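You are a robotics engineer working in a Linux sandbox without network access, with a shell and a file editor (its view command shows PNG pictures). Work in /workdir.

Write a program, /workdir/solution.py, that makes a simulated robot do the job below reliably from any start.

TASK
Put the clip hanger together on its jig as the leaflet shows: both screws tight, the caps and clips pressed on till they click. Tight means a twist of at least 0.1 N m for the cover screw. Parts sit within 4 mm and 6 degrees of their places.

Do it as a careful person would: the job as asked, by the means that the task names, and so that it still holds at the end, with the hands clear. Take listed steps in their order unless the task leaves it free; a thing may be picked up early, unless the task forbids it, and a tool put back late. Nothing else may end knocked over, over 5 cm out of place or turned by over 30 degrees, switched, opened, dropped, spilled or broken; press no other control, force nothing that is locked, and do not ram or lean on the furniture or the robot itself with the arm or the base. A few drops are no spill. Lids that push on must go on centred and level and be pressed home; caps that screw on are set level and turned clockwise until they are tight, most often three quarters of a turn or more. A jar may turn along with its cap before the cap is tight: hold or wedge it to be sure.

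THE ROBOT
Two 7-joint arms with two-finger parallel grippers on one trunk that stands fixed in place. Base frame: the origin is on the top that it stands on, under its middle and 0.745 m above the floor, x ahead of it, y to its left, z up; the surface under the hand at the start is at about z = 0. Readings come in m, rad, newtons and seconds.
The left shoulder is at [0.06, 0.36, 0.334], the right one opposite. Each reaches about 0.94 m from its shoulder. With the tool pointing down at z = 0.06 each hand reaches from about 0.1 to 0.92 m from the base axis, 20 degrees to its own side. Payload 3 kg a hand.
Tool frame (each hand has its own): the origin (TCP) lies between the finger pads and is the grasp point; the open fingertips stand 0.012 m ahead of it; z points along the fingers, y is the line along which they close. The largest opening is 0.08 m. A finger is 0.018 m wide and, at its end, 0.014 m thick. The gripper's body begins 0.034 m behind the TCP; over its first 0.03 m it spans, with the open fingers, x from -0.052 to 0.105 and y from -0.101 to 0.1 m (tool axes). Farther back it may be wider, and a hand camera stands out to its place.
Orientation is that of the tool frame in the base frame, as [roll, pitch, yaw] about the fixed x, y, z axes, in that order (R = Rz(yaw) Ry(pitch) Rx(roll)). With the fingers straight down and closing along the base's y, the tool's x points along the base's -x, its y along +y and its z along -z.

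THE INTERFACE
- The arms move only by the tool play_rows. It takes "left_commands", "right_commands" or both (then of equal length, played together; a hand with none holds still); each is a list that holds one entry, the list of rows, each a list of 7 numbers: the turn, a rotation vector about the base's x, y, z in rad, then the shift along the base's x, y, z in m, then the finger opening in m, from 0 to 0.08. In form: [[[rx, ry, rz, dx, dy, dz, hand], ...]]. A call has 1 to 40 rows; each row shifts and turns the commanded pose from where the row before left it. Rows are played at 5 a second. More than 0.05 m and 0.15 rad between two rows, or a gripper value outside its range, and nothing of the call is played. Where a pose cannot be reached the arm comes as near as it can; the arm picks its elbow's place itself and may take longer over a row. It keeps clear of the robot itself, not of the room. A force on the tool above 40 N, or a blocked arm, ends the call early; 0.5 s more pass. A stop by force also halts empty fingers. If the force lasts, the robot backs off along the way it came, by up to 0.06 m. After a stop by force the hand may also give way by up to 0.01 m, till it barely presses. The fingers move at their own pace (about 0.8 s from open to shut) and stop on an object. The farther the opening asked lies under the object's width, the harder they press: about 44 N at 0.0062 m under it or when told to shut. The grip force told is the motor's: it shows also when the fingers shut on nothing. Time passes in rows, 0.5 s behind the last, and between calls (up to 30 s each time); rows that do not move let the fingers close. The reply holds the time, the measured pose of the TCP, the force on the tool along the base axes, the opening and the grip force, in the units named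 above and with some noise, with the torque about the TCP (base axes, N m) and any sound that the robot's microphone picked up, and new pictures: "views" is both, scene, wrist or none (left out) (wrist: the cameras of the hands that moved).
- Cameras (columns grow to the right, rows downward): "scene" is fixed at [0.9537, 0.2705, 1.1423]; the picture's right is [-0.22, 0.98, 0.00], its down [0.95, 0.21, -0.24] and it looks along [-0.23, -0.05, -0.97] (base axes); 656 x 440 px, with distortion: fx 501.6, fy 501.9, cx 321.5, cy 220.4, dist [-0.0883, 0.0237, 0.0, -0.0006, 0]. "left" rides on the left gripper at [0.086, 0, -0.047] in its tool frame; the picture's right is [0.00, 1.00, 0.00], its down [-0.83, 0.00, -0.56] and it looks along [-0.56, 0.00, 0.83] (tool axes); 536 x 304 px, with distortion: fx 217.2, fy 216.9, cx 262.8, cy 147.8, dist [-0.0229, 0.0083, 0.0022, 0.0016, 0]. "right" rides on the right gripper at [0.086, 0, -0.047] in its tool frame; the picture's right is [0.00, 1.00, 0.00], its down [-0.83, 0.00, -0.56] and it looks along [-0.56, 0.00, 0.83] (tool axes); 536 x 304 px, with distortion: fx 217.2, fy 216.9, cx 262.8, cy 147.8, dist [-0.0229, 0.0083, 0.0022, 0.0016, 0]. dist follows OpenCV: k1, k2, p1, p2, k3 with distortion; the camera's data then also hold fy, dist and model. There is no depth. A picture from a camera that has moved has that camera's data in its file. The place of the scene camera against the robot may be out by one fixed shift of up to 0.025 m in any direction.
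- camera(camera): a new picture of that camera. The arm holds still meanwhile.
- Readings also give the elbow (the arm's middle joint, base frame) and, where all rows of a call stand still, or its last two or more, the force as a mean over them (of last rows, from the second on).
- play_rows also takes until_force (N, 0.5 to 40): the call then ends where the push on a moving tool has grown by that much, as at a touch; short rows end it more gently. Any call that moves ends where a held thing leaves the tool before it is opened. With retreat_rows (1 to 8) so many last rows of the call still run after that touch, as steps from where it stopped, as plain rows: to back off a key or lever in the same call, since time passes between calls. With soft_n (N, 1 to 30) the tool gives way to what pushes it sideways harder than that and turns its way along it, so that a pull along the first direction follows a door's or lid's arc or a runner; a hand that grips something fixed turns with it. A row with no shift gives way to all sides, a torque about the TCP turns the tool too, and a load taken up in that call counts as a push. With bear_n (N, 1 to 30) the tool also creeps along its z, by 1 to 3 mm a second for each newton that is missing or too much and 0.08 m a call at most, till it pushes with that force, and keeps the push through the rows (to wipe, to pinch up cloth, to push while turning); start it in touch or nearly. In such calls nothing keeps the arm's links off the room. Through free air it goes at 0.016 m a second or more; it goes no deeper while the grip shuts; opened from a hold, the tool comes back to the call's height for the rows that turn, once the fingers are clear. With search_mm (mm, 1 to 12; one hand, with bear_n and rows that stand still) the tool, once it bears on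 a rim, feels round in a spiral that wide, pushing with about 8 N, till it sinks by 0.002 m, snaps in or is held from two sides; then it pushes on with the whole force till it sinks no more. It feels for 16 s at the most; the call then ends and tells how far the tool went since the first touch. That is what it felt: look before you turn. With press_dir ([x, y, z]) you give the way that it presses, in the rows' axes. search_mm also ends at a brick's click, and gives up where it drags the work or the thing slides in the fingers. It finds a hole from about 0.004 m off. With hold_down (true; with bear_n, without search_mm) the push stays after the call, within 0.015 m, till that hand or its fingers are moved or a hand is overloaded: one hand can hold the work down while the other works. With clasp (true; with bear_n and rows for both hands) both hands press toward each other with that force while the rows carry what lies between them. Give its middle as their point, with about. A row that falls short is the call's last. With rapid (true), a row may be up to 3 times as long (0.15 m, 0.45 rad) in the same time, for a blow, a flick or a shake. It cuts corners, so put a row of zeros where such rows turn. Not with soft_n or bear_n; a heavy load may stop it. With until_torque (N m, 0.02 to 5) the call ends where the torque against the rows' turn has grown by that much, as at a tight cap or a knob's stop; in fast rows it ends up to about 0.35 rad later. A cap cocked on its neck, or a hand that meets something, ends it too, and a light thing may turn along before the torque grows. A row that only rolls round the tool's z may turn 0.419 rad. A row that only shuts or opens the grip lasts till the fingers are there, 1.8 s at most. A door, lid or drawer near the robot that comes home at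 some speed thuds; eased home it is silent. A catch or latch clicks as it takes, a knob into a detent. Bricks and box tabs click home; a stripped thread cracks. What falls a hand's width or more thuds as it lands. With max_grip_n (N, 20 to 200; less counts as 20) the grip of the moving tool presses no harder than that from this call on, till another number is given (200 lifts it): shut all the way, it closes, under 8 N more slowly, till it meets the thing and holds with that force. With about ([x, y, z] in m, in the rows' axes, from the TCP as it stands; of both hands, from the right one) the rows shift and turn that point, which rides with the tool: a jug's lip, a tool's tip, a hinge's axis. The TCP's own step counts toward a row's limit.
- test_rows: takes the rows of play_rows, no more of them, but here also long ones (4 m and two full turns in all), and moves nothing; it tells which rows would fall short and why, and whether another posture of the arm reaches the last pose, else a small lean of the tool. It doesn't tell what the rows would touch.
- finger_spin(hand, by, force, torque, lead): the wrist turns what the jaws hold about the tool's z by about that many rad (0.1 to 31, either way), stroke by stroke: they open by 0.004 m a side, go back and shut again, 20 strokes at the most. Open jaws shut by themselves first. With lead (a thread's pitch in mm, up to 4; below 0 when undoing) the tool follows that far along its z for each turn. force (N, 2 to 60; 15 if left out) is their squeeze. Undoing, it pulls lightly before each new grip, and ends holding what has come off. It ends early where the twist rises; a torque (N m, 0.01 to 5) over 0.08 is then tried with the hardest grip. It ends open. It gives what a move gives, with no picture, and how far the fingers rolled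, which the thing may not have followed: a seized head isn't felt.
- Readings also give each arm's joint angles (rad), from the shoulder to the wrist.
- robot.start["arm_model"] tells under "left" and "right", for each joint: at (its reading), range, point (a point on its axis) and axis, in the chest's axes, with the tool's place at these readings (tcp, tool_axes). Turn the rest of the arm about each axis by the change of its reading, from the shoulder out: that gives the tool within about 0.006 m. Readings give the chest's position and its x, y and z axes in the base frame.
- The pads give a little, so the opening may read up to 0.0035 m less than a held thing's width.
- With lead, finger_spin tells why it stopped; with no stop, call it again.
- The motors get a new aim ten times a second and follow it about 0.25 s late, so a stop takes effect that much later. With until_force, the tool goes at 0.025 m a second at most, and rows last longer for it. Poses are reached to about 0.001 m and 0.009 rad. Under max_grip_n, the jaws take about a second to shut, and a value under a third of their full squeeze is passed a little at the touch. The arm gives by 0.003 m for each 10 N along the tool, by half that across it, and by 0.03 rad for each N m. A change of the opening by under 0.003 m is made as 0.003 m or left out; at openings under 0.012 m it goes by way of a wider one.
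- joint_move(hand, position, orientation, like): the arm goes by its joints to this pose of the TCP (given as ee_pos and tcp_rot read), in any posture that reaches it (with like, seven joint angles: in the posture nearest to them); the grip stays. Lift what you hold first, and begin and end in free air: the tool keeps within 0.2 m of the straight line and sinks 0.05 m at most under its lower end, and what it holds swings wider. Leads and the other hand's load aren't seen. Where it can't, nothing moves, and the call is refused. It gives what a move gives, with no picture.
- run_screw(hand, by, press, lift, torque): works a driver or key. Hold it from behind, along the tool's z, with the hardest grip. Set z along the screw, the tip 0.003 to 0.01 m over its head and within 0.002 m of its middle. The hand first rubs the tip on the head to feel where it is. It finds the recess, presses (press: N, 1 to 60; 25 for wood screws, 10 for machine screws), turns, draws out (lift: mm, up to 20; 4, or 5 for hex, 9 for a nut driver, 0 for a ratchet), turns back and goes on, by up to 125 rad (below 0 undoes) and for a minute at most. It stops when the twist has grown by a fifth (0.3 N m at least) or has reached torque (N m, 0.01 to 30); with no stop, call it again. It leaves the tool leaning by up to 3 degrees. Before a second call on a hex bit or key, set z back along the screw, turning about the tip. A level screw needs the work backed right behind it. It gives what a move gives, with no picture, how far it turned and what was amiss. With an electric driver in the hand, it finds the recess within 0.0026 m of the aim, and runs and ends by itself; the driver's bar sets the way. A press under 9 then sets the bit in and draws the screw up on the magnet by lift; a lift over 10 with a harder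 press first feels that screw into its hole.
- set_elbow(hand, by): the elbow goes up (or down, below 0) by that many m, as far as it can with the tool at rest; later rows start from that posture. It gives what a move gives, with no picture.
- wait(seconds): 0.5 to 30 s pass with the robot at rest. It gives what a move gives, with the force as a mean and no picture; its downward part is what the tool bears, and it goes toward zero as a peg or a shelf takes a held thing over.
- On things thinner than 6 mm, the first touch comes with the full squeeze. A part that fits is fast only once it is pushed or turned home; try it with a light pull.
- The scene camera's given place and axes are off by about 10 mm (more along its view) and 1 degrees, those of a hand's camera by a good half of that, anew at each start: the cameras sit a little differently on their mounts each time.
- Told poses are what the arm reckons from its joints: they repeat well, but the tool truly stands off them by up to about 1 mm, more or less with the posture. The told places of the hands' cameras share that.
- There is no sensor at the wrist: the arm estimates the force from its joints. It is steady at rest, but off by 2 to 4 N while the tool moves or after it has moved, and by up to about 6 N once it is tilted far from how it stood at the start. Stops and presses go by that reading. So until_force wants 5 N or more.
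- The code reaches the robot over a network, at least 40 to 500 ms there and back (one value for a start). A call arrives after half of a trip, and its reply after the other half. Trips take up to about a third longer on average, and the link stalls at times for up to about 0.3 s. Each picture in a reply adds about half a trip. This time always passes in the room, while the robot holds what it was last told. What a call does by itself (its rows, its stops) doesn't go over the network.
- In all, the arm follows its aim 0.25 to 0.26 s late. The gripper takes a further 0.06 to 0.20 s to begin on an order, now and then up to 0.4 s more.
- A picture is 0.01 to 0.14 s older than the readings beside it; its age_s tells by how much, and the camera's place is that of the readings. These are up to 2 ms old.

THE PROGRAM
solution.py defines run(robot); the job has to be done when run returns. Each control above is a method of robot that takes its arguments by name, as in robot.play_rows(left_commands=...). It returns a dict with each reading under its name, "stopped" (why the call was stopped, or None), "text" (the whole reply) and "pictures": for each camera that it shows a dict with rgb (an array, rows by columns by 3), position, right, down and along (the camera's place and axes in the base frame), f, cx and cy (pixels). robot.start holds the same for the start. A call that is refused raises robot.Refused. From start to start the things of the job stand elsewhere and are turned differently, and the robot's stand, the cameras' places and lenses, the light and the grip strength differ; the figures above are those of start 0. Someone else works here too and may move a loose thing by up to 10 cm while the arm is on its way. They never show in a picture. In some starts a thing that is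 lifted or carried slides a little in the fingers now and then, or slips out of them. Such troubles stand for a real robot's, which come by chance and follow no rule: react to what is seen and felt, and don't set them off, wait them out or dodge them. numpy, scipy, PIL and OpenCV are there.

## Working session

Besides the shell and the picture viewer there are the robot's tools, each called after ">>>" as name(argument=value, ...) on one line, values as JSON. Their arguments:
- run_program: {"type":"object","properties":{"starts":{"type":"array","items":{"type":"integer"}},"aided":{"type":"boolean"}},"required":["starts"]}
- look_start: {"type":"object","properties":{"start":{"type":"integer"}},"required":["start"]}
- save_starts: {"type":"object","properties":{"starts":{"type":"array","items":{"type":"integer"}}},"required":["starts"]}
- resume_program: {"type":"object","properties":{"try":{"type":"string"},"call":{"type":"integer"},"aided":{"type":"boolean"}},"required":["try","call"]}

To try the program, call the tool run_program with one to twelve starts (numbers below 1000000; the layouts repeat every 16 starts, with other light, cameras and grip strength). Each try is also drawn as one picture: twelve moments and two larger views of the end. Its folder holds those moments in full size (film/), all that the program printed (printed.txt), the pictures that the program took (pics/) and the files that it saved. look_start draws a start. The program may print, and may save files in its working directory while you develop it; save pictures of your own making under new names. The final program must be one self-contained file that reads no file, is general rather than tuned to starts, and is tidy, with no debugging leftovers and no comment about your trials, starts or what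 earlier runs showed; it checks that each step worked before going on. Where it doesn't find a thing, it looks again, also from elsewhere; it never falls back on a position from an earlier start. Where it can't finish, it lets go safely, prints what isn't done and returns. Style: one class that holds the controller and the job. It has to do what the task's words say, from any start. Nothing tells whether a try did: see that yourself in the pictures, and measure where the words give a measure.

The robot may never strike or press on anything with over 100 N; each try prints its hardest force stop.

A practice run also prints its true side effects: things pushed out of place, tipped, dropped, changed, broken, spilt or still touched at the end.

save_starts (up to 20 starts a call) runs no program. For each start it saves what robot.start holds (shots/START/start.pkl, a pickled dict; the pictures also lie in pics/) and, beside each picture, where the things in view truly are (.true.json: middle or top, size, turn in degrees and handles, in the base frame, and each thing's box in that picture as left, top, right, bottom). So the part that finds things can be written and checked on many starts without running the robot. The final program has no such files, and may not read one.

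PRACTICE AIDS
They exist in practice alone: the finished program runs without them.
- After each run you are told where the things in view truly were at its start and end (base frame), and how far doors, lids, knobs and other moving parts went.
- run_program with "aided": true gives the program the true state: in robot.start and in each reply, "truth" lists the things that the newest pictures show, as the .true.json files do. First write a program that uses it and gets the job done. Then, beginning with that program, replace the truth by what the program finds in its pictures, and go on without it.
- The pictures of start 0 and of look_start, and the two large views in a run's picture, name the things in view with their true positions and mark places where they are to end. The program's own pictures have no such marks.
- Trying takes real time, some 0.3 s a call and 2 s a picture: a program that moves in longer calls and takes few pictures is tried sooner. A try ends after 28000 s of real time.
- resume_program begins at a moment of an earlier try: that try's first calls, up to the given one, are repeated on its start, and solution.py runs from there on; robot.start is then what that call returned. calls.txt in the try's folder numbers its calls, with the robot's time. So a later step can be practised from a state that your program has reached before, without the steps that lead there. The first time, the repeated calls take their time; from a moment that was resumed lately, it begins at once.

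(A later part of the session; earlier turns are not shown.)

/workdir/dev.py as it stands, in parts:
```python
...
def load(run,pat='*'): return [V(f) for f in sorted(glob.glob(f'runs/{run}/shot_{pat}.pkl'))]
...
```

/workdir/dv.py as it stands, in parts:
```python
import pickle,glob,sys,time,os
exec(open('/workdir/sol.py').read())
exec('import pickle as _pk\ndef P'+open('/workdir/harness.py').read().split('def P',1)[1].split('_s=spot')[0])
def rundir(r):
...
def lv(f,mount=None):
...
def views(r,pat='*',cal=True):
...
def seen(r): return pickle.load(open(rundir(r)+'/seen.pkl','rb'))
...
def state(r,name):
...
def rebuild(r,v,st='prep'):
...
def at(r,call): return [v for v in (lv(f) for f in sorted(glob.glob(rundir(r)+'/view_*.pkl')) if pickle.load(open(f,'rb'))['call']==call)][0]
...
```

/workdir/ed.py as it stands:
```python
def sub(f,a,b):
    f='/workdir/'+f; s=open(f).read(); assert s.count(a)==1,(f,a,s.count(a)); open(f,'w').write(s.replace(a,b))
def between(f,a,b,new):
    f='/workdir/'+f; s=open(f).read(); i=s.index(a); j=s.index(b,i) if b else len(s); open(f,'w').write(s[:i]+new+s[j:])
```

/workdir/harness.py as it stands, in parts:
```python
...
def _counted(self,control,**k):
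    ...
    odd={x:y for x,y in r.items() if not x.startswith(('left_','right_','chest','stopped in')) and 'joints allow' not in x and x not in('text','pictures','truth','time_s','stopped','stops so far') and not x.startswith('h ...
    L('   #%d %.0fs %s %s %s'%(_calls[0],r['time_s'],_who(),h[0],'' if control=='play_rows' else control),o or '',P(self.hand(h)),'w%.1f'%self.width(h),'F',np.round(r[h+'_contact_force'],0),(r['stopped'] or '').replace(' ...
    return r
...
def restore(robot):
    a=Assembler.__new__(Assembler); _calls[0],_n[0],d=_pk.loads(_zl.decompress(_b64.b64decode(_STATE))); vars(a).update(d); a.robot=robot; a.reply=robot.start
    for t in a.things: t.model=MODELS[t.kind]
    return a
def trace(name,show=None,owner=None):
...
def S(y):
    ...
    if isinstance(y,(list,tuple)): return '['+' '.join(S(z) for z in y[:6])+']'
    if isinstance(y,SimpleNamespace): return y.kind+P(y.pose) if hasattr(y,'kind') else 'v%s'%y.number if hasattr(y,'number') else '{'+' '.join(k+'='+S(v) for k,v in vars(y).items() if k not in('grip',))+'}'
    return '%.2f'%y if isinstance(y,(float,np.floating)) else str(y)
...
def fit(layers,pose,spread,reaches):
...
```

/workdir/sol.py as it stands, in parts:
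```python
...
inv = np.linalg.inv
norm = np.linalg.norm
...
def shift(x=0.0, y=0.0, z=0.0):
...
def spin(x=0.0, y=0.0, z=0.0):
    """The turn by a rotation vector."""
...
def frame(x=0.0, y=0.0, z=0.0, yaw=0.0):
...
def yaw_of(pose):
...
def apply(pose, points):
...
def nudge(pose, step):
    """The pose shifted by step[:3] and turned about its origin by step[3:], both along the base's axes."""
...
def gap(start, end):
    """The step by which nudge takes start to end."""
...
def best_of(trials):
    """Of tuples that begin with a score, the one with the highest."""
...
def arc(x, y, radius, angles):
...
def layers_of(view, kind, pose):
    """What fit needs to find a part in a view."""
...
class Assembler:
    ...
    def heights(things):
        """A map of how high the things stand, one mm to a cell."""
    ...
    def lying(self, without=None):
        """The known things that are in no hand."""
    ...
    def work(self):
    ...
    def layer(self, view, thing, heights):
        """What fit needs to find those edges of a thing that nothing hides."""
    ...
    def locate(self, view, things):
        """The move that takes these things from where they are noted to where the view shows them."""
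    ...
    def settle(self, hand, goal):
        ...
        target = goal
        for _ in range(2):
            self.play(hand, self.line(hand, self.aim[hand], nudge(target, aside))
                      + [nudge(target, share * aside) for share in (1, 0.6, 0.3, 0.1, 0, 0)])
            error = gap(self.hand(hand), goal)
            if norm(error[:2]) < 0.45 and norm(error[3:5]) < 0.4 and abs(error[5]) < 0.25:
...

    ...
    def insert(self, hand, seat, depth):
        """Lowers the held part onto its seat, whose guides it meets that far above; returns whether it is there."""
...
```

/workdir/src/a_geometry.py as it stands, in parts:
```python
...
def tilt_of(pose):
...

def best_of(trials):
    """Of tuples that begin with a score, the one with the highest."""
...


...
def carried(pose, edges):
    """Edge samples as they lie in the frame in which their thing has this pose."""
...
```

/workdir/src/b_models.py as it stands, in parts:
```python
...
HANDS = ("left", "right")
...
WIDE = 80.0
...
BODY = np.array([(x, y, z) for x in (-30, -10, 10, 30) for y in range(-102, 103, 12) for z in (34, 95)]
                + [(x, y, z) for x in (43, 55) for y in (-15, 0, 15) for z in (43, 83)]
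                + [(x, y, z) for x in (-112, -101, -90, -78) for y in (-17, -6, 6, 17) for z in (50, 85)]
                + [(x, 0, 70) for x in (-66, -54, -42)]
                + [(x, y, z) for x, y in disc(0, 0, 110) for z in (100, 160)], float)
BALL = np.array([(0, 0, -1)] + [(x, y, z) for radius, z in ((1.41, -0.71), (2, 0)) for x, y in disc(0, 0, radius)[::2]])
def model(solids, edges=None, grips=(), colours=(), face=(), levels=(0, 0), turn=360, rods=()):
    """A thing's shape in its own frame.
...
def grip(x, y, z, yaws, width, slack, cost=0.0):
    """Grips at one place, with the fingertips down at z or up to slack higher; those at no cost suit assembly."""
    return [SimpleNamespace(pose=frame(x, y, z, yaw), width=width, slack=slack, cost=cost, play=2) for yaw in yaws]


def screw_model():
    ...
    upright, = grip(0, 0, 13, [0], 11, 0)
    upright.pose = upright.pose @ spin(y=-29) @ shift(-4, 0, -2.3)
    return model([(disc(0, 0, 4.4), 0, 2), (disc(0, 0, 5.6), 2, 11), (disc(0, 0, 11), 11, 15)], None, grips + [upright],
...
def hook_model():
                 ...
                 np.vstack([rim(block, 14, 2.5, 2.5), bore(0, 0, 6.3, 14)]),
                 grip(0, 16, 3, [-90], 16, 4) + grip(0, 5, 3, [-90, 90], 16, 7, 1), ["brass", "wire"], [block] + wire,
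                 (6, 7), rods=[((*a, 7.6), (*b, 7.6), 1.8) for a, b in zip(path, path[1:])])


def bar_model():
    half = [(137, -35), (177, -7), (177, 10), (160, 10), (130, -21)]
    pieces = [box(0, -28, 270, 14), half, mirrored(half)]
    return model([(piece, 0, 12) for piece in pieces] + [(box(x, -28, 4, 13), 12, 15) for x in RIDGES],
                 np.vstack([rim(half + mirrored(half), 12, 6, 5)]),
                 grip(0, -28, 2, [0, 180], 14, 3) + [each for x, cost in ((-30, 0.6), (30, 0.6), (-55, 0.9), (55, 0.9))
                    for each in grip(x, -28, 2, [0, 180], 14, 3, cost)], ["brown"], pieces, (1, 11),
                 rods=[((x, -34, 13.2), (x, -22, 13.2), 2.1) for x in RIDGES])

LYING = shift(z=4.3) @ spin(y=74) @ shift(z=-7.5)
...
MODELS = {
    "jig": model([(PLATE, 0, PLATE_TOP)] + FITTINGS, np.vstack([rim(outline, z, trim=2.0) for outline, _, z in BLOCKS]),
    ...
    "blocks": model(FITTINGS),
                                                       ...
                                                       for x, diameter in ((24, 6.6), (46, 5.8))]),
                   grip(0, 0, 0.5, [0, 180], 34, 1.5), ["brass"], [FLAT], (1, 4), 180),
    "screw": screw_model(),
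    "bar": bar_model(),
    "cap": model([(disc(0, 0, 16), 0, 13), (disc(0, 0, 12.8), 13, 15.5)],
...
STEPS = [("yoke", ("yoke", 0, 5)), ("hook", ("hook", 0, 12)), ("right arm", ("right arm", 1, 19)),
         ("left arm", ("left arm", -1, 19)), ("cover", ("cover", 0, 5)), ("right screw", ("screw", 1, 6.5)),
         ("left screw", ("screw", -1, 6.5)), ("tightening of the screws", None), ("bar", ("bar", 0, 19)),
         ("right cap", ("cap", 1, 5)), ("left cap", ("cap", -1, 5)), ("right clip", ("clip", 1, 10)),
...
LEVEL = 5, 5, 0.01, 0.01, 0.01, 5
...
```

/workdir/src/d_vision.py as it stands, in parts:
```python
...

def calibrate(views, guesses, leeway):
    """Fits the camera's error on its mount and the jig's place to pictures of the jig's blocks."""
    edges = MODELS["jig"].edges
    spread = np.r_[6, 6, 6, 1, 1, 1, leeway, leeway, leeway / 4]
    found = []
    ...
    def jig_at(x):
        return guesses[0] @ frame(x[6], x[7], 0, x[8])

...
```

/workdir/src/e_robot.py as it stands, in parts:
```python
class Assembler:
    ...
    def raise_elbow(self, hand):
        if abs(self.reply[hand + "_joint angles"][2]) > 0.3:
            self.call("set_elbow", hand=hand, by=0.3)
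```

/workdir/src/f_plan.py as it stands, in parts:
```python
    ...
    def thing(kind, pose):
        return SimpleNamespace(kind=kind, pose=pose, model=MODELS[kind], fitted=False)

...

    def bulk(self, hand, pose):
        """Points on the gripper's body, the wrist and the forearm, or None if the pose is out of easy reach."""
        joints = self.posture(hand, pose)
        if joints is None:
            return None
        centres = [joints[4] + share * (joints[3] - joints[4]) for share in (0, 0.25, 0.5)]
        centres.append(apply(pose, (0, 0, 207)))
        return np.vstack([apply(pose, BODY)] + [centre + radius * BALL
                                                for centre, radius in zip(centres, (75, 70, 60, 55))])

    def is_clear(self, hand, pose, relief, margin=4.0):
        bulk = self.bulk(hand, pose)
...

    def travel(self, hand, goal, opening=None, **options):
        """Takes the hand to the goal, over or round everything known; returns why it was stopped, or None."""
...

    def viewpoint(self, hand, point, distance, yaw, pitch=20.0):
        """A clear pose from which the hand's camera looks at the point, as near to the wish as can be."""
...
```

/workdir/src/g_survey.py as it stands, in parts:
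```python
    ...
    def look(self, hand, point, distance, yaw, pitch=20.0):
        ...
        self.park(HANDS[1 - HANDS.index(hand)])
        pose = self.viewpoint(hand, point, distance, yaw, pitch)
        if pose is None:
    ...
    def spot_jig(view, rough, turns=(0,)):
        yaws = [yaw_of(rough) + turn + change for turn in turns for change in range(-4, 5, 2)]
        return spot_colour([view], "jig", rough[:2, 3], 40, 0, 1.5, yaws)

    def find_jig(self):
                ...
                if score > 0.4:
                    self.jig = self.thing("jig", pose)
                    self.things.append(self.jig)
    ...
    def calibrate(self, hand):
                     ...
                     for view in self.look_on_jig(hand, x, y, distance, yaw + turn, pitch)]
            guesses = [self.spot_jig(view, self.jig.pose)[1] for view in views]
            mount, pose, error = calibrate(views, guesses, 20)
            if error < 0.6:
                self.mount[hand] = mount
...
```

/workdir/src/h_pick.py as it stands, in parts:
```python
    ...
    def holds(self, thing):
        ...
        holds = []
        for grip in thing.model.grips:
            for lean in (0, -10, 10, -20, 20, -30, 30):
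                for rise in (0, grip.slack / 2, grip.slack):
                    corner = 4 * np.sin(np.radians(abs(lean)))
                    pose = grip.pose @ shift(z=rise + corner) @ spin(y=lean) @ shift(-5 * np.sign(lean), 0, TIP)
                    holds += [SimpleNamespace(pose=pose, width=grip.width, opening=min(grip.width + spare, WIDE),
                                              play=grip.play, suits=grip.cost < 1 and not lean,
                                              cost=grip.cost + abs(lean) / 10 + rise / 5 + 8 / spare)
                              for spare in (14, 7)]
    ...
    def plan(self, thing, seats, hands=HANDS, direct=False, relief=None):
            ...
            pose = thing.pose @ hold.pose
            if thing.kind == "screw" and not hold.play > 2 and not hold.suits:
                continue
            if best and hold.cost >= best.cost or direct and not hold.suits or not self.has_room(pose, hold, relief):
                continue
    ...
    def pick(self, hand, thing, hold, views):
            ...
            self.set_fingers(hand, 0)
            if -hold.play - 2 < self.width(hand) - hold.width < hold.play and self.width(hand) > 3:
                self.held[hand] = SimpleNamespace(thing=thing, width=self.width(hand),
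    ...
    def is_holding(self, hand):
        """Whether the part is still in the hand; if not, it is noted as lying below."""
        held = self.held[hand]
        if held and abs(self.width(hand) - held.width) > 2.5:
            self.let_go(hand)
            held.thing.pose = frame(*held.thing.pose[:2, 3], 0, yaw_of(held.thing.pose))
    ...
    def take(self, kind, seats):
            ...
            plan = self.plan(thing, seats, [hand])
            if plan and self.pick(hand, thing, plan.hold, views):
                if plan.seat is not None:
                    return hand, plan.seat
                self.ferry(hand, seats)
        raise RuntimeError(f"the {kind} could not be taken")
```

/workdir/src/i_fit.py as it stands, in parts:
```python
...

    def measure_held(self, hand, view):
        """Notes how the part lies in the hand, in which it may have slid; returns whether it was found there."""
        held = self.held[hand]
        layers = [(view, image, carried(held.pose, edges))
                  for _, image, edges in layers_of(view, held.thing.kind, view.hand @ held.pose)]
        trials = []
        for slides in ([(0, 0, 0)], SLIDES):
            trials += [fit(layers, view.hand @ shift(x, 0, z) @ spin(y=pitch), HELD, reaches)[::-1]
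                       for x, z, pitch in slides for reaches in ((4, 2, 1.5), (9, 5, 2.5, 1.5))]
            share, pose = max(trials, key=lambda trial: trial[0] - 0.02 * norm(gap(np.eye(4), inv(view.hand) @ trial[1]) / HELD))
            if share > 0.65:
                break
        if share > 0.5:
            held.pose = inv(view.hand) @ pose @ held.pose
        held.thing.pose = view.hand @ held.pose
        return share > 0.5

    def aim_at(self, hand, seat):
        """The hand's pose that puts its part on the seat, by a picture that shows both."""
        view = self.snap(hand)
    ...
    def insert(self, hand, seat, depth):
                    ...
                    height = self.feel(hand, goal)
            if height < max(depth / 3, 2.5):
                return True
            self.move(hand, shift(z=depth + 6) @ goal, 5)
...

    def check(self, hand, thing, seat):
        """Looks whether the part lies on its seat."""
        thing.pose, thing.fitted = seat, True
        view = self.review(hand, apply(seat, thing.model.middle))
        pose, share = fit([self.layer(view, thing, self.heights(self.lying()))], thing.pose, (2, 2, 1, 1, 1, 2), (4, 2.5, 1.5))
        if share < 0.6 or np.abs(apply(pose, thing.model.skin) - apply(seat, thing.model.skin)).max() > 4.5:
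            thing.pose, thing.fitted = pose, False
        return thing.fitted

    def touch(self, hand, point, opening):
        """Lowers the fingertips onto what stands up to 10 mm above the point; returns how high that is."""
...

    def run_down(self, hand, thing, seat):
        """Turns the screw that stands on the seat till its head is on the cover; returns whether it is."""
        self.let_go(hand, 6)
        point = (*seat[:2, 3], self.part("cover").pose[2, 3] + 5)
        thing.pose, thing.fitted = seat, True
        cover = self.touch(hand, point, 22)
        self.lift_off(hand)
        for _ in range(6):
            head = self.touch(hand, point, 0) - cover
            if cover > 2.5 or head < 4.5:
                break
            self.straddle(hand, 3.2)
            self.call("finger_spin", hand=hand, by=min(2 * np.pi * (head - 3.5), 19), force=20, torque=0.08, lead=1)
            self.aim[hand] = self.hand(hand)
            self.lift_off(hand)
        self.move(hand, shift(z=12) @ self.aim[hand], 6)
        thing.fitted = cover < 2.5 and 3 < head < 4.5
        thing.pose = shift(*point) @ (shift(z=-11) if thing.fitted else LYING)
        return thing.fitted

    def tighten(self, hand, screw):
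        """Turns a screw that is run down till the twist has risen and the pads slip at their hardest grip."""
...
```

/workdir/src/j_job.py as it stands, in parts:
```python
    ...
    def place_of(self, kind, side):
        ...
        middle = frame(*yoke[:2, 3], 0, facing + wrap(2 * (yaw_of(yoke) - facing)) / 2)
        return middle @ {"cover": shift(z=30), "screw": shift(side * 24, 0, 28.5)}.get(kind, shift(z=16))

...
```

```bash
cd /workdir && cat > /tmp/e2.py <<'EOF'
import sys; sys.path.insert(0,'/workdir')
from ed import *
# calibration
sub('src/g_survey.py','''        yaws = [yaw_of(rough) + turn + change for turn in turns for change in range(-4, 5, 2)]
        return spot_colour([view], "jig", rough[:2, 3], 40, 0, 1.5, yaws)''','''        """The jig's pose in a view, after its score; an uncalibrated camera may put it above or under the table."""
        yaws = [yaw_of(rough) + turn + change for turn in turns for change in range(-4, 5, 2)]
        return best_of([spot_colour([view], "jig", rough[:2, 3], 40, z, 2.0, yaws) for z in range(-36, 37, 6)])''')
sub('src/g_survey.py','self.jig = self.thing("jig", pose)','self.jig = self.thing("jig", frame(*pose[:2, 3], 0, yaw_of(pose)))')
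sub('src/g_survey.py','''            guesses = [self.spot_jig(view, self.jig.pose)[1] for view in views]
            mount, pose, error = calibrate(views, guesses, 20)
''','''            for _ in range(2):
                guesses = [self.spot_jig(view, self.jig.pose)[1] for view in views]
                mount, pose, error = calibrate(views, guesses, self.jig.pose)
''')
sub('src/d_vision.py','def calibrate(views, guesses, leeway):','def calibrate(views, guesses, rough):')
sub('src/d_vision.py','np.r_[6, 6, 6, 1, 1, 1, leeway, leeway, leeway / 4]','np.array([6, 6, 10, 1, 1, 1, 20, 20, 5.0])')
sub('src/d_vision.py','return guesses[0] @ frame','return rough @ frame')
sub('src/g_survey.py','''        pose = self.viewpoint(hand''','''        if not self.held[hand]:
            self.opening[hand] = WIDE
        pose = self.viewpoint(hand''')
# arm model and elbow
between('src/f_plan.py','    def bulk(','    def is_clear','''    def bulk(self, hand, pose):
        """Points on the gripper's body and the arm, or None if the pose is out of easy reach."""
        joints = self.posture(hand, pose)
        if joints is None:
            return None
        balls = [(apply(pose, (0, 0, 207)), 55), (joints[4], 75)]
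        balls += [(centre, 70) for a, b in ((1, 3), (3, 4)) for centre in np.linspace(joints[a], joints[b], 7)]
        points = np.vstack([centre + radius * BALL for centre, radius in balls])
        return np.vstack([apply(pose, BODY), points[norm(points[:, :2] - joints[0, :2], axis=1) > 120]])

''')
between('src/f_plan.py','    def travel(','    def viewpoint','''    def travel(self, hand, goal, opening=None):
        """Takes the hand to the goal, over or round everything known; returns why it was stopped, or None.

        The elbow sinks as the hand turns, so it is raised again after each part of the turn.
        """
        if opening is not None:
            self.opening[hand] = opening
        self.raise_elbow(hand)
        start, relief = self.aim[hand], self.relief()
        cost, poses = self.way(hand, [start, goal], relief)
        direct = self.line(hand, start, goal)
        if cost > 2 * len(direct) + 15:
            for radius in (120, 240):
                for x, y in arc(0, 0, radius, range(0, 360, 60)):
                    other = self.way(hand, [start, shift(x, y) @ direct[len(direct) // 2], goal], relief)
                    cost, poses = min((cost, poses), other, key=lambda way: way[0])
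        turned = np.cumsum([norm(gap(a, b)[3:]) for a, b in zip([start] + poses, poses)])
        legs = turned // (turned[-1] / (turned[-1] // 65 + 1) + 0.01)
        for leg in np.unique(legs):
            stopped = self.play(hand, [pose for pose, own in zip(poses, legs) if own == leg])
            if stopped:
                return stopped
            self.raise_elbow(hand)
        return None

''')
sub('src/e_robot.py','''            self.call("set_elbow", hand=hand, by=0.3)
''','''            self.call("set_elbow", hand=hand, by=0.3)

    def unwind(self, hand):
        """Rolls the hand back from wherever the wrist has spun it."""
        roll = np.degrees(self.reply[hand + "_joint angles"][6]) * self.arms[hand]["axis"][0][2]
        angles = np.linspace(0, roll, int(abs(roll) / 8) + 2)[1:]
        self.play(hand, [self.aim[hand] @ spin(z=angle) for angle in angles])
''')
sub('harness.py',"'w%.1f'%self.width(h),'F',np.round(r[h+'_contact_force'],0),","'w%.1f'%self.width(h),'F',np.round(r[h+'_contact_force'],0),'q%.1f/%d'%(r[h+'_joint angles'][2],1000*r[h+'_elbow'][2]),")
# bar grips
sub('src/b_models.py','''                 grip(0, -28, 2, [0, 180], 14, 3) + [each for x, cost in ((-30, 0.6), (30, 0.6), (-55, 0.9), (55, 0.9))
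                    for each in grip(x, -28, 2, [0, 180], 14, 3, cost)], ["brown"], pieces, (1, 11),
''','''                 grips, ["brown"], pieces, (1, 11),
''')
sub('src/b_models.py','''def bar_model():
''','''def bar_model():
    """A grip suits the bar's assembly if it leaves a ridge in sight of the hand's camera."""
    grips = grip(0, -28, 2, [0, 180], 14, 3)
    for x, yaw, cost in ((-25, 0, 0.5), (25, 180, 0.5), (-50, 0, 0.9), (50, 180, 0.9)):
        grips += grip(x, -28, 2, [yaw], 14, 3, cost) + grip(x, -28, 2, [yaw + 180], 14, 3, cost + 0.5)
''')
# hook grips by the wire
sub('src/b_models.py','''grip(0, 16, 3, [-90], 16, 4) + grip(0, 5, 3, [-90, 90], 16, 7, 1), ["brass", "wire"], [block] + wire,
                 (6, 7), rods''','''grip(0, 16, 3, [-90], 16, 4) + grip(0, 5, 3, [-90, 90], 16, 7, 1) + grip(0, 32, 2, [-90, 90], 3.6, 3, 4),
                 ["brass", "wire"], [block] + wire, (6, 7), rods''')
sub('src/h_pick.py','and self.width(hand) > 3:','and self.width(hand) > 1.5:')
sub('src/h_pick.py','abs(self.width(hand) - held.width) > 2.5:','abs(self.width(hand) - held.width) > min(2.5, held.width / 2):')
EOF
python3 /tmp/e2.py && python3 build.py x_dev.py && cat > t13.py <<'EOF'
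exec(open('dv.py').read())
a=state('33_211','cover'); 
def HP(x,y,z,yaw,t): return frame(x,y,z,yaw)@spin(y=t)
rel=a.relief()
for p in[(604.4,-107.7,22.8,26.7,44.9),(603.8,-106.8,59.9,26.3,44.8),(666.4,-14.7,24,-148.5,44.7)]:
    b=a.bulk('left',HP(*p)); print([a.depth(rel[m],b[len(BODY):]).round(0) for m in(0,7)],a.posture('left',HP(*p))[[1,3,4]].round(0).tolist())
rng=np.random.default_rng(0)
for r in('33_210','33_208','33_209','33_214'):
  for cam in HANDS:
    vs=[v for v in views(r,'*calib*') if v.camera==cam][:7]; jig=[T for k,T,f in vs[0].things if k=='jig'][0]; o=[]
    for extra in([0]*6,[5,-5,12,0.7,-0.7,0.5],[-8,6,-14,-0.7,0.7,-0.5]):
        E=nudge(np.eye(4),np.array(extra,float)); told=[v.told for v in vs]; t0=time.time()
        for v in vs: v.told=v.told@E; v.pose=v.told
        es=[]
        for _ in range(2):
            m,p,e=calibrate(vs,[Assembler.spot_jig(v,jig)[1] for v in vs],jig); es.append(round(e,2))
        o.append('%s %s'%(es,gap(np.eye(4),E@m)[:3].round(1)))
        for v,t in zip(vs,told): v.told=t
    print(r,cam,*o,'%.1fs'%(time.time()-t0),flush=True)
EOF
python3 t13.py | sed 's/np.float64//g'
```

```text
Traceback (most recent call last):
  File "/workdir/t13.py", line 6, in <module>
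    b=a.bulk('left',HP(*p)); print([a.depth(rel[m],b[len(BODY):]).round(0) for m in(0,7)],a.posture('left',HP(*p))[[1,3,4]].round(0).tolist())
                                                   ~^^^^^^^^^^^^
TypeError: 'NoneType' object is not subscriptable
```

```bash
cd /workdir && python3 - <<'EOF'
s=open('t13.py').read()
s=s.replace("    b=a.bulk('left',HP(*p)); print(","    b=a.bulk('left',HP(*p))\n    if b is None: print('None',p); continue\n    print(")
open('t13.py','w').write(s)
EOF
python3 t13.py | sed 's/np.float64//g'
```

```text
None (604.4, -107.7, 22.8, 26.7, 44.9)
[(-0.0), (-0.0)] [[60.0, 360.0, 334.0], [341.0, 193.0, 344.0], [668.0, -1.0, 248.0]]
[(-53.0), (-48.0)] [[60.0, 360.0, 334.0], [298.0, 174.0, 459.0], [535.0, -11.0, 207.0]]
33_210 left [(0.17), (0.17)] [ 1.   5.7 21.4] [(0.17), (0.18)] [ 1.   5.7 21.4] [(0.18), (0.17)] [ 0.9  5.7 21.4] 8.2s
33_210 right [(0.23), (0.23)] [-1.1 -1.7  5.2] [(0.23), (0.24)] [-1.1 -1.7  5.2] [(0.24), (0.24)] [-1.1 -1.7  5.2] 8.1s
33_208 left [(0.19), (0.19)] [-6.8  0.9  4.9] [(0.19), (0.19)] [-6.8  0.9  4.9] [(0.18), (0.18)] [-6.8  0.9  4.9] 8.2s
33_208 right [(0.18), (0.18)] [-4.3 -0.8  1.7] [(0.18), (0.19)] [-4.3 -0.8  1.7] [(0.18), (0.18)] [-4.3 -0.8  1.7] 8.2s
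33_209 left [(0.33), (0.33)] [-1.2 -1.8  6.2] [(0.33), (0.33)] [-1.2 -1.8  6.3] [(0.33), (0.33)] [-1.2 -1.8  6.3] 9.0s
33_209 right [(0.2), (0.2)] [-2.9  1.9 -2.7] [(0.2), (0.2)] [-2.9  1.9 -2.7] [(0.2), (0.2)] [-2.9  1.9 -2.7] 8.2s
33_214 left [(0.24), (0.25)] [ 0.6  2.1 -2.2] [(0.25), (0.25)] [ 0.6  2.1 -2.2] [(0.25), (0.25)] [ 0.6  2.1 -2.2] 9.1s
33_214 right [(0.17), (0.17)] [ 1.6  4.5 -9.5] [(0.17), (0.17)] [ 1.6  4.5 -9.5] [(0.17), (0.17)] [ 1.6  4.5 -9.5] 8.9s
```

```bash
cd /workdir && cat > /tmp/e3.py <<'EOF'
import sys; sys.path.insert(0,'/workdir')
from ed import *
sub('src/g_survey.py','''            for _ in range(2):
                guesses = [self.spot_jig(view, self.jig.pose)[1] for view in views]
                mount, pose, error = calibrate(views, guesses, self.jig.pose)
''','''            guesses = [self.spot_jig(view, self.jig.pose)[1] for view in views]
            mount, pose, error = calibrate(views, guesses, self.jig.pose)
''')
EOF
python3 /tmp/e3.py; python3 build.py x_dev.py; cat > t15.py <<'EOF'
exec(open('dv.py').read())
for d in sorted(glob.glob('runs/033_*'))+sorted(glob.glob('runs/0[23][0-9]_start0')):
    r=d[5:8]+'_'+d.split('start')[1]; o=[]; seen=set()
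    sts=glob.glob(d+'/state_*.pkl')
    if not sts: continue
    for f in sorted(glob.glob(d+'/view_*review*.pkl')):
        v=lv(f); a=rebuild(r,v,sts[0].split('state_')[1][:-4])
        v.pose=inv(a.locate(v,[a.jig]))@v.pose; H=a.heights(a.lying())
        for t in a.work()[1:]:
            key=t.kind,round(apply(inv(a.jig.pose),t.pose[:3,3])[0]/50)
            if key in seen or t.kind=='screw': continue
            seen.add(key); l=[a.layer(v,t,H)]
            if len(l[0][2])<8: continue
            p0,_=fit(l,t.pose,LEVEL,(4,2.5,1.5))
            (p1,s1),(p2,s2)=(fit(l,p0,sp,(4,2.5,1.5)) for sp in(LEVEL,(2,2,1,1,1,2)))
            dev=lambda p:np.abs(apply(p,t.model.skin)-apply(t.pose,t.model.skin)).max()
            off=max(fit(l,shift(x,y)@t.pose,LEVEL,(4,2.5,1.5))[1] for x,y in((8,0),(-8,0),(0,8),(0,-8)))
            o.append('%s %d/%.1f %d/%.1f off%d'%(t.kind[:4],100*s1,dev(p1),100*s2,dev(p2),100*off))
    if o: print(r,' | '.join(o),flush=True)
EOF
python3 t15.py
```

```text
033_208 yoke 94/0.5 97/0.8 off71
033_209 yoke 93/0.3 93/0.4 off69 | hook 92/1.3 94/1.1 off44 | righ 75/0.5 91/4.3 off43 | left 67/0.9 91/4.4 off36
033_211 yoke 91/0.2 92/0.8 off69 | hook 98/0.8 98/0.8 off50 | righ 79/0.7 91/3.9 off43 | left 74/0.8 93/4.5 off44 | cove 81/0.3 85/1.3 off38 | bar 60/1.2 60/1.1 off57
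033_212 yoke 97/0.4 98/0.5 off70 | hook 98/0.8 98/0.8 off50 | righ 95/0.2 95/0.5 off33 | left 93/1.4 96/1.8 off32 | cove 92/0.7 94/0.8 off42 | bar 33/7.9 59/11.7 off29
033_213 yoke 99/0.5 99/0.5 off68 | hook 99/0.5 99/0.4 off55 | righ 96/0.5 97/0.6 off96 | left 81/0.9 92/3.1 off48 | cove 81/0.8 88/1.8 off37 | bar 64/0.8 67/1.1 off65 | cap 99/1.5 99/1.4 off60 | cap 100/0.7 100/0.7 off44 | clip 56/3.0 98/5.8 off53
033_214 yoke 98/0.5 98/0.4 off69 | hook 98/1.4 99/1.2 off59 | righ 96/0.8 97/0.8 off96 | left 92/0.6 99/2.2 off91 | cove 93/1.0 95/1.1 off45
033_215 yoke 98/0.5 98/0.6 off71 | hook 100/0.7 100/0.7 off46 | righ 92/0.9 96/2.1 off91 | left 82/0.3 92/3.6 off49 | cove 92/0.2 92/0.5 off44
024_0 cove 95/0.3 96/0.3 off55 | righ 95/1.8 94/1.7 off95 | left 91/1.2 95/2.8 off91 | bar 70/0.7 76/1.6 off71
027_0 cove 97/0.7 97/0.7 off56 | righ 92/1.3 91/2.4 off92 | left 87/0.6 92/5.1 off87 | bar 47/1.9 61/3.8 off43
028_0 cove 97/0.1 97/0.7 off58 | righ 92/2.1 94/2.3 off91 | left 84/1.4 85/2.1 off54 | bar 71/1.6 68/2.2 off68
029_0 cove 96/0.9 97/0.9 off61 | righ 92/1.8 93/2.4 off86 | left 84/2.9 87/3.2 off84 | bar 78/2.5 77/2.7 off69 | cap 100/2.1 100/2.2 off61 | cap 100/0.9 100/0.9 off100
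030_0 cove 97/0.2 98/0.3 off58 | righ 92/8.1 92/8.0 off92 | left 82/1.1 92/4.0 off82 | bar 72/0.5 72/0.5 off71 | cap 93/2.6 94/2.7 off36 | cap 99/0.2 99/0.3 off21 | clip 99/0.8 99/0.9 off71 | clip 98/0.9 99/1.1 off69
```

```bash
cd /workdir && cat > /tmp/e4.py <<'EOF'
import sys; sys.path.insert(0,'/workdir')
from ed import *
between('src/i_fit.py','    def check(','    def touch','''    def check(self, hand, thing, seat):
        """Looks whether the part lies on its seat."""
        thing.pose, thing.fitted = seat, True
        view = self.review(hand, apply(seat, thing.model.middle))
        pose, share = fit([self.layer(view, thing, self.heights(self.lying()))], thing.pose, LEVEL, (4, 2.5, 1.5))
        thing.fitted = share > (0.4 if thing.kind == "bar" else 0.55) and drift(thing.model.skin, pose, seat) < 4.5
        return thing.fitted

''')
sub('src/a_geometry.py','def best_of(','''def drift(points, pose, other):
    """How far sideways the points of a thing lie apart in two of its poses, at the most."""
    return norm((apply(pose, points) - apply(other, points))[:, :2], axis=1).max()


def best_of(''')
between('src/i_fit.py','    def measure_held(','    def aim_at','''    def measure_held(self, hand, view):
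        """Notes how the part lies in the hand, in which it may have slid."""
        held = self.held[hand]
        layers = [(view, image, carried(held.pose, edges))
                  for _, image, edges in layers_of(view, held.thing.kind, view.hand @ held.pose)]
        trials = [(0.55, view.hand)]
        for slides in ([(0, 0, 0)], SLIDES):
            for x, z, pitch in slides:
                for reaches in ((4, 2, 1.5), (9, 5, 2.5, 1.5)):
                    pose, share = fit(layers, view.hand @ shift(x, 0, z) @ spin(y=pitch), HELD, reaches)
                    slide = norm(gap(np.eye(4), inv(view.hand) @ pose) / HELD)
                    trials.append((share - 0.02 * slide if slide < 8 else 0, pose))
            share, pose = best_of(trials)
            if share > 0.65:
                break
        held.pose = inv(view.hand) @ pose @ held.pose
        held.thing.pose = view.hand @ held.pose

''')
sub('src/i_fit.py','''            if height < max(depth / 3, 2.5):
                return True''','''            held = self.held[hand]
            if height < max(depth / 3, 2.5) and drift(apply(held.pose, held.thing.model.skin), self.hand(hand), goal) < 6:
                return True''')
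between('src/i_fit.py','    def run_down(','    def tighten','''    def run_down(self, hand, thing, seat):
        """Turns the screw that is set in its hole till its head is on the cover; returns whether it is."""
        self.let_go(hand, 6)
        point = (*seat[:2, 3], self.part("cover").pose[2, 3] + 5)
        thing.pose, thing.fitted = seat, True
        cover = self.touch(hand, point, 22)
        self.lift_off(hand)
        head, limit = self.touch(hand, point, 0) - cover, 10.4
        while cover < 2.5 and 4.5 < head < limit:
            self.straddle(hand, 3.2)
            self.call("finger_spin", hand=hand, by=min(2 * np.pi * (head - 3.5), 19), force=20, torque=0.08, lead=1)
            self.aim[hand] = self.hand(hand)
            self.lift_off(hand)
            self.unwind(hand)
            head, limit = self.touch(hand, point, 0) - cover, head - 0.4
        self.move(hand, shift(z=12) @ self.aim[hand], 6)
        thing.fitted = cover < 2.5 and 3 < head < 5
        thing.pose = shift(*point) @ (shift(z=-11) if thing.fitted else LYING)
        return thing.fitted

''')
sub('src/j_job.py','shift(side * 24, 0, 28.5)','shift(side * 24, 0, 31.2)')
s=open('/workdir/src/b_models.py').read().replace('"screw", 1, 6.5','"screw", 1, 4.5').replace('"screw", -1, 6.5','"screw", -1, 4.5'); open('/workdir/src/b_models.py','w').write(s)
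# more grips for the plates, memory of failed grips
sub('src/b_models.py','''                   grip(0, 0, 0.5, [0, 180], 34, 1.5), ["brass"]''','''                   grip(0, 0, 0.5, [0, 180], 34, 1.5)
                   + [each for x in (-20, 20, -40, 40) for each in grip(x, 0, 0.5, [0, 180], 34, 2.5, 1 + abs(x) / 20)],
                   ["brass"]''')
sub('src/f_plan.py','fitted=False)','fitted=False, misses=[])')
sub('src/h_pick.py','SimpleNamespace(pose=pose, width=grip.width,','SimpleNamespace(grip=grip, pose=pose, width=grip.width,')
sub('src/h_pick.py','''cost=grip.cost + abs(lean) / 10 + rise / 5 + 8 / spare)''','''cost=grip.cost + abs(lean) / 10 + rise / 5 + 8 / spare + penalty)''')
sub('src/h_pick.py','''        for grip in thing.model.grips:
''','''        for grip in thing.model.grips:
            penalty = 1.5 * sum(np.allclose(grip.pose, missed) for missed in thing.misses)
''')
sub('src/h_pick.py','''            if plan and self.pick(hand, thing, plan.hold, views):
                if plan.seat is not None:
                    return hand, plan.seat
                self.ferry(hand, seats)
''','''            if not plan:
                continue
            if not self.pick(hand, thing, plan.hold, views):
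                thing.misses.append(plan.hold.grip.pose)
            elif plan.seat is None:
                self.ferry(hand, seats)
            else:
                return hand, plan.seat
''')
sub('src/h_pick.py','''            if thing.kind == "screw" and not hold.play > 2 and not hold.suits:
                continue
''','')
sub('src/h_pick.py','for lean in (0, -10, 10, -20, 20, -30, 30):','for lean in (0,) if tilt_of(grip.pose) < 30 and thing.kind == "screw" else (0, -10, 10, -20, 20, -30, 30):')
sub('harness.py',"for k,v in vars(y).items() if k not in('grip',)","for k,v in vars(y).items() if k not in('grip','play','suits','width')")
sub('harness.py',"    for t in a.things: t.model=MODELS[t.kind]\n    return a","    for t in a.things: t.model=MODELS[t.kind]; t.misses=getattr(t,'misses',[])\n    return a")
sub('dv.py',"    for t in a.things: t.model=MODELS[t.kind]\n    return a","    for t in a.things: t.model=MODELS[t.kind]; t.misses=[]\n    return a")
EOF
python3 /tmp/e4.py; python3 build.py x_dev.py; python3 - <<'EOF'
exec(open('/workdir/dv.py').read())
print([round(tilt_of(g.pose)) for g in MODELS['screw'].grips])
v=views('33_213','*')[-1]
for x in v.truth:
    if x['centre'][2]>0.02 and x['centre'][0]>0.6: print(x['name'],x['centre'],x['yaw'],x['tilt'])
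for f in sorted(glob.glob(rundir('33_213')+'/view_*review*.pkl'))[-7:]:
    d=pickle.load(open(f,'rb')); print(d['call'],[(x['name'][-4:],x['centre'][2],x['tilt']) for x in d['truth'] if x['centre'][2]>0.03 and x['centre'][0]>0.6])
EOF
```

```text
[74, 74, 74, 74, 74, 74, 74, 74, 74, 74, 74, 74, 29]
pinned yoke [0.665, 0.169, 0.024] 90.0 0
brass hook [0.62, 0.169, 0.023] 90.0 0
left hanger arm [0.693, 0.073, 0.033] 90.0 0
right hanger arm [0.693, 0.266, 0.033] 90.0 0
yoke cover [0.665, 0.17, 0.033] 90.0 0
cranked trouser bar [0.736, 0.169, 0.038] 90.0 1
domed cap [0.724, 0.003, 0.05] 89.0 0
trouser clip [0.762, 0.228, 0.04] 89.0 11
domed cap [0.724, 0.336, 0.05] 123.0 0
trouser clip [0.762, 0.254, 0.039] 91.0 1
534 [(' arm', 0.033, 0), (' arm', 0.033, 0), ('over', 0.032, 0), (' bar', 0.038, 3), ('crew', 0.031, 0), ('crew', 0.031, 0)]
569 [(' arm', 0.033, 0), (' arm', 0.033, 0), ('over', 0.033, 0), (' bar', 0.038, 1), ('crew', 0.031, 0), ('crew', 0.032, 0), (' cap', 0.05, 0)]
595 [(' arm', 0.033, 0), (' arm', 0.033, 0), ('over', 0.032, 0), (' bar', 0.038, 1), ('crew', 0.031, 0), ('crew', 0.032, 0), (' cap', 0.05, 0), (' cap', 0.05, 0)]
636 [(' arm', 0.033, 0), (' arm', 0.033, 0), ('over', 0.033, 0), (' bar', 0.038, 1), ('crew', 0.031, 0), ('crew', 0.032, 0), (' cap', 0.05, 0), ('clip', 0.04, 11), (' cap', 0.05, 0)]
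725 [(' arm', 0.033, 0), (' arm', 0.033, 0), ('over', 0.033, 0), (' bar', 0.038, 1), ('crew', 0.032, 0), ('crew', 0.032, 0), (' cap', 0.05, 0), ('clip', 0.041, 17), (' cap', 0.05, 0)]
841 [(' arm', 0.033, 0), (' arm', 0.033, 0), ('over', 0.033, 0), (' bar', 0.038, 1), ('crew', 0.032, 0), ('crew', 0.032, 0), (' cap', 0.05, 0), ('clip', 0.04, 13), (' cap', 0.05, 0), ('clip', 0.04, 11)]
872 [(' arm', 0.033, 0), (' arm', 0.033, 0), ('over', 0.033, 0), (' bar', 0.038, 1), ('crew', 0.032, 0), ('crew', 0.032, 0), (' cap', 0.05, 0), ('clip', 0.04, 11), (' cap', 0.05, 0), ('clip', 0.039, 1)]
```

```bash
cd /workdir && cat > /tmp/e5.py <<'EOF'
import sys; sys.path.insert(0,'/workdir')
from ed import *
sub('src/h_pick.py','for lean in (0,) if tilt_of(grip.pose) < 30 and thing.kind == "screw" else (0, -10, 10, -20, 20, -30, 30):','for lean in grip.leans:')
sub('src/b_models.py','''    return [SimpleNamespace(pose=frame(x, y, z, yaw), width=width, slack=slack, cost=cost, play=2) for yaw in yaws]''','''    return [SimpleNamespace(pose=frame(x, y, z, yaw), width=width, slack=slack, cost=cost, play=2,
                            leans=(0, -10, 10, -20, 20, -30, 30)) for yaw in yaws]''')
sub('src/b_models.py','''    upright.pose = upright.pose @ spin(y=-29) @ shift(-4, 0, -2.3)''','''    upright.pose, upright.leans = upright.pose @ spin(y=-29) @ shift(-4, 0, -2.3), (0,)''')
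EOF
python3 /tmp/e5.py; python3 build.py x_dev.py; sed -i 's/ w(\\S+) F \\\[.\*?\\\](.\*)/ w(\\S+) F \\[.*?\\](?: q\\S+)?(.*)/' ls.sh; grep -n "m=re.match" ls.sh
```

```text
9:    m=re.match(r'\s+#(\d+) \d+s (\w+) (\w) .*?\((\S+) (\S+) (\S+) y(\S+) t(\S+)\) w(\S+) F \[.*?\](?: q\S+)?(.*)',l)
```

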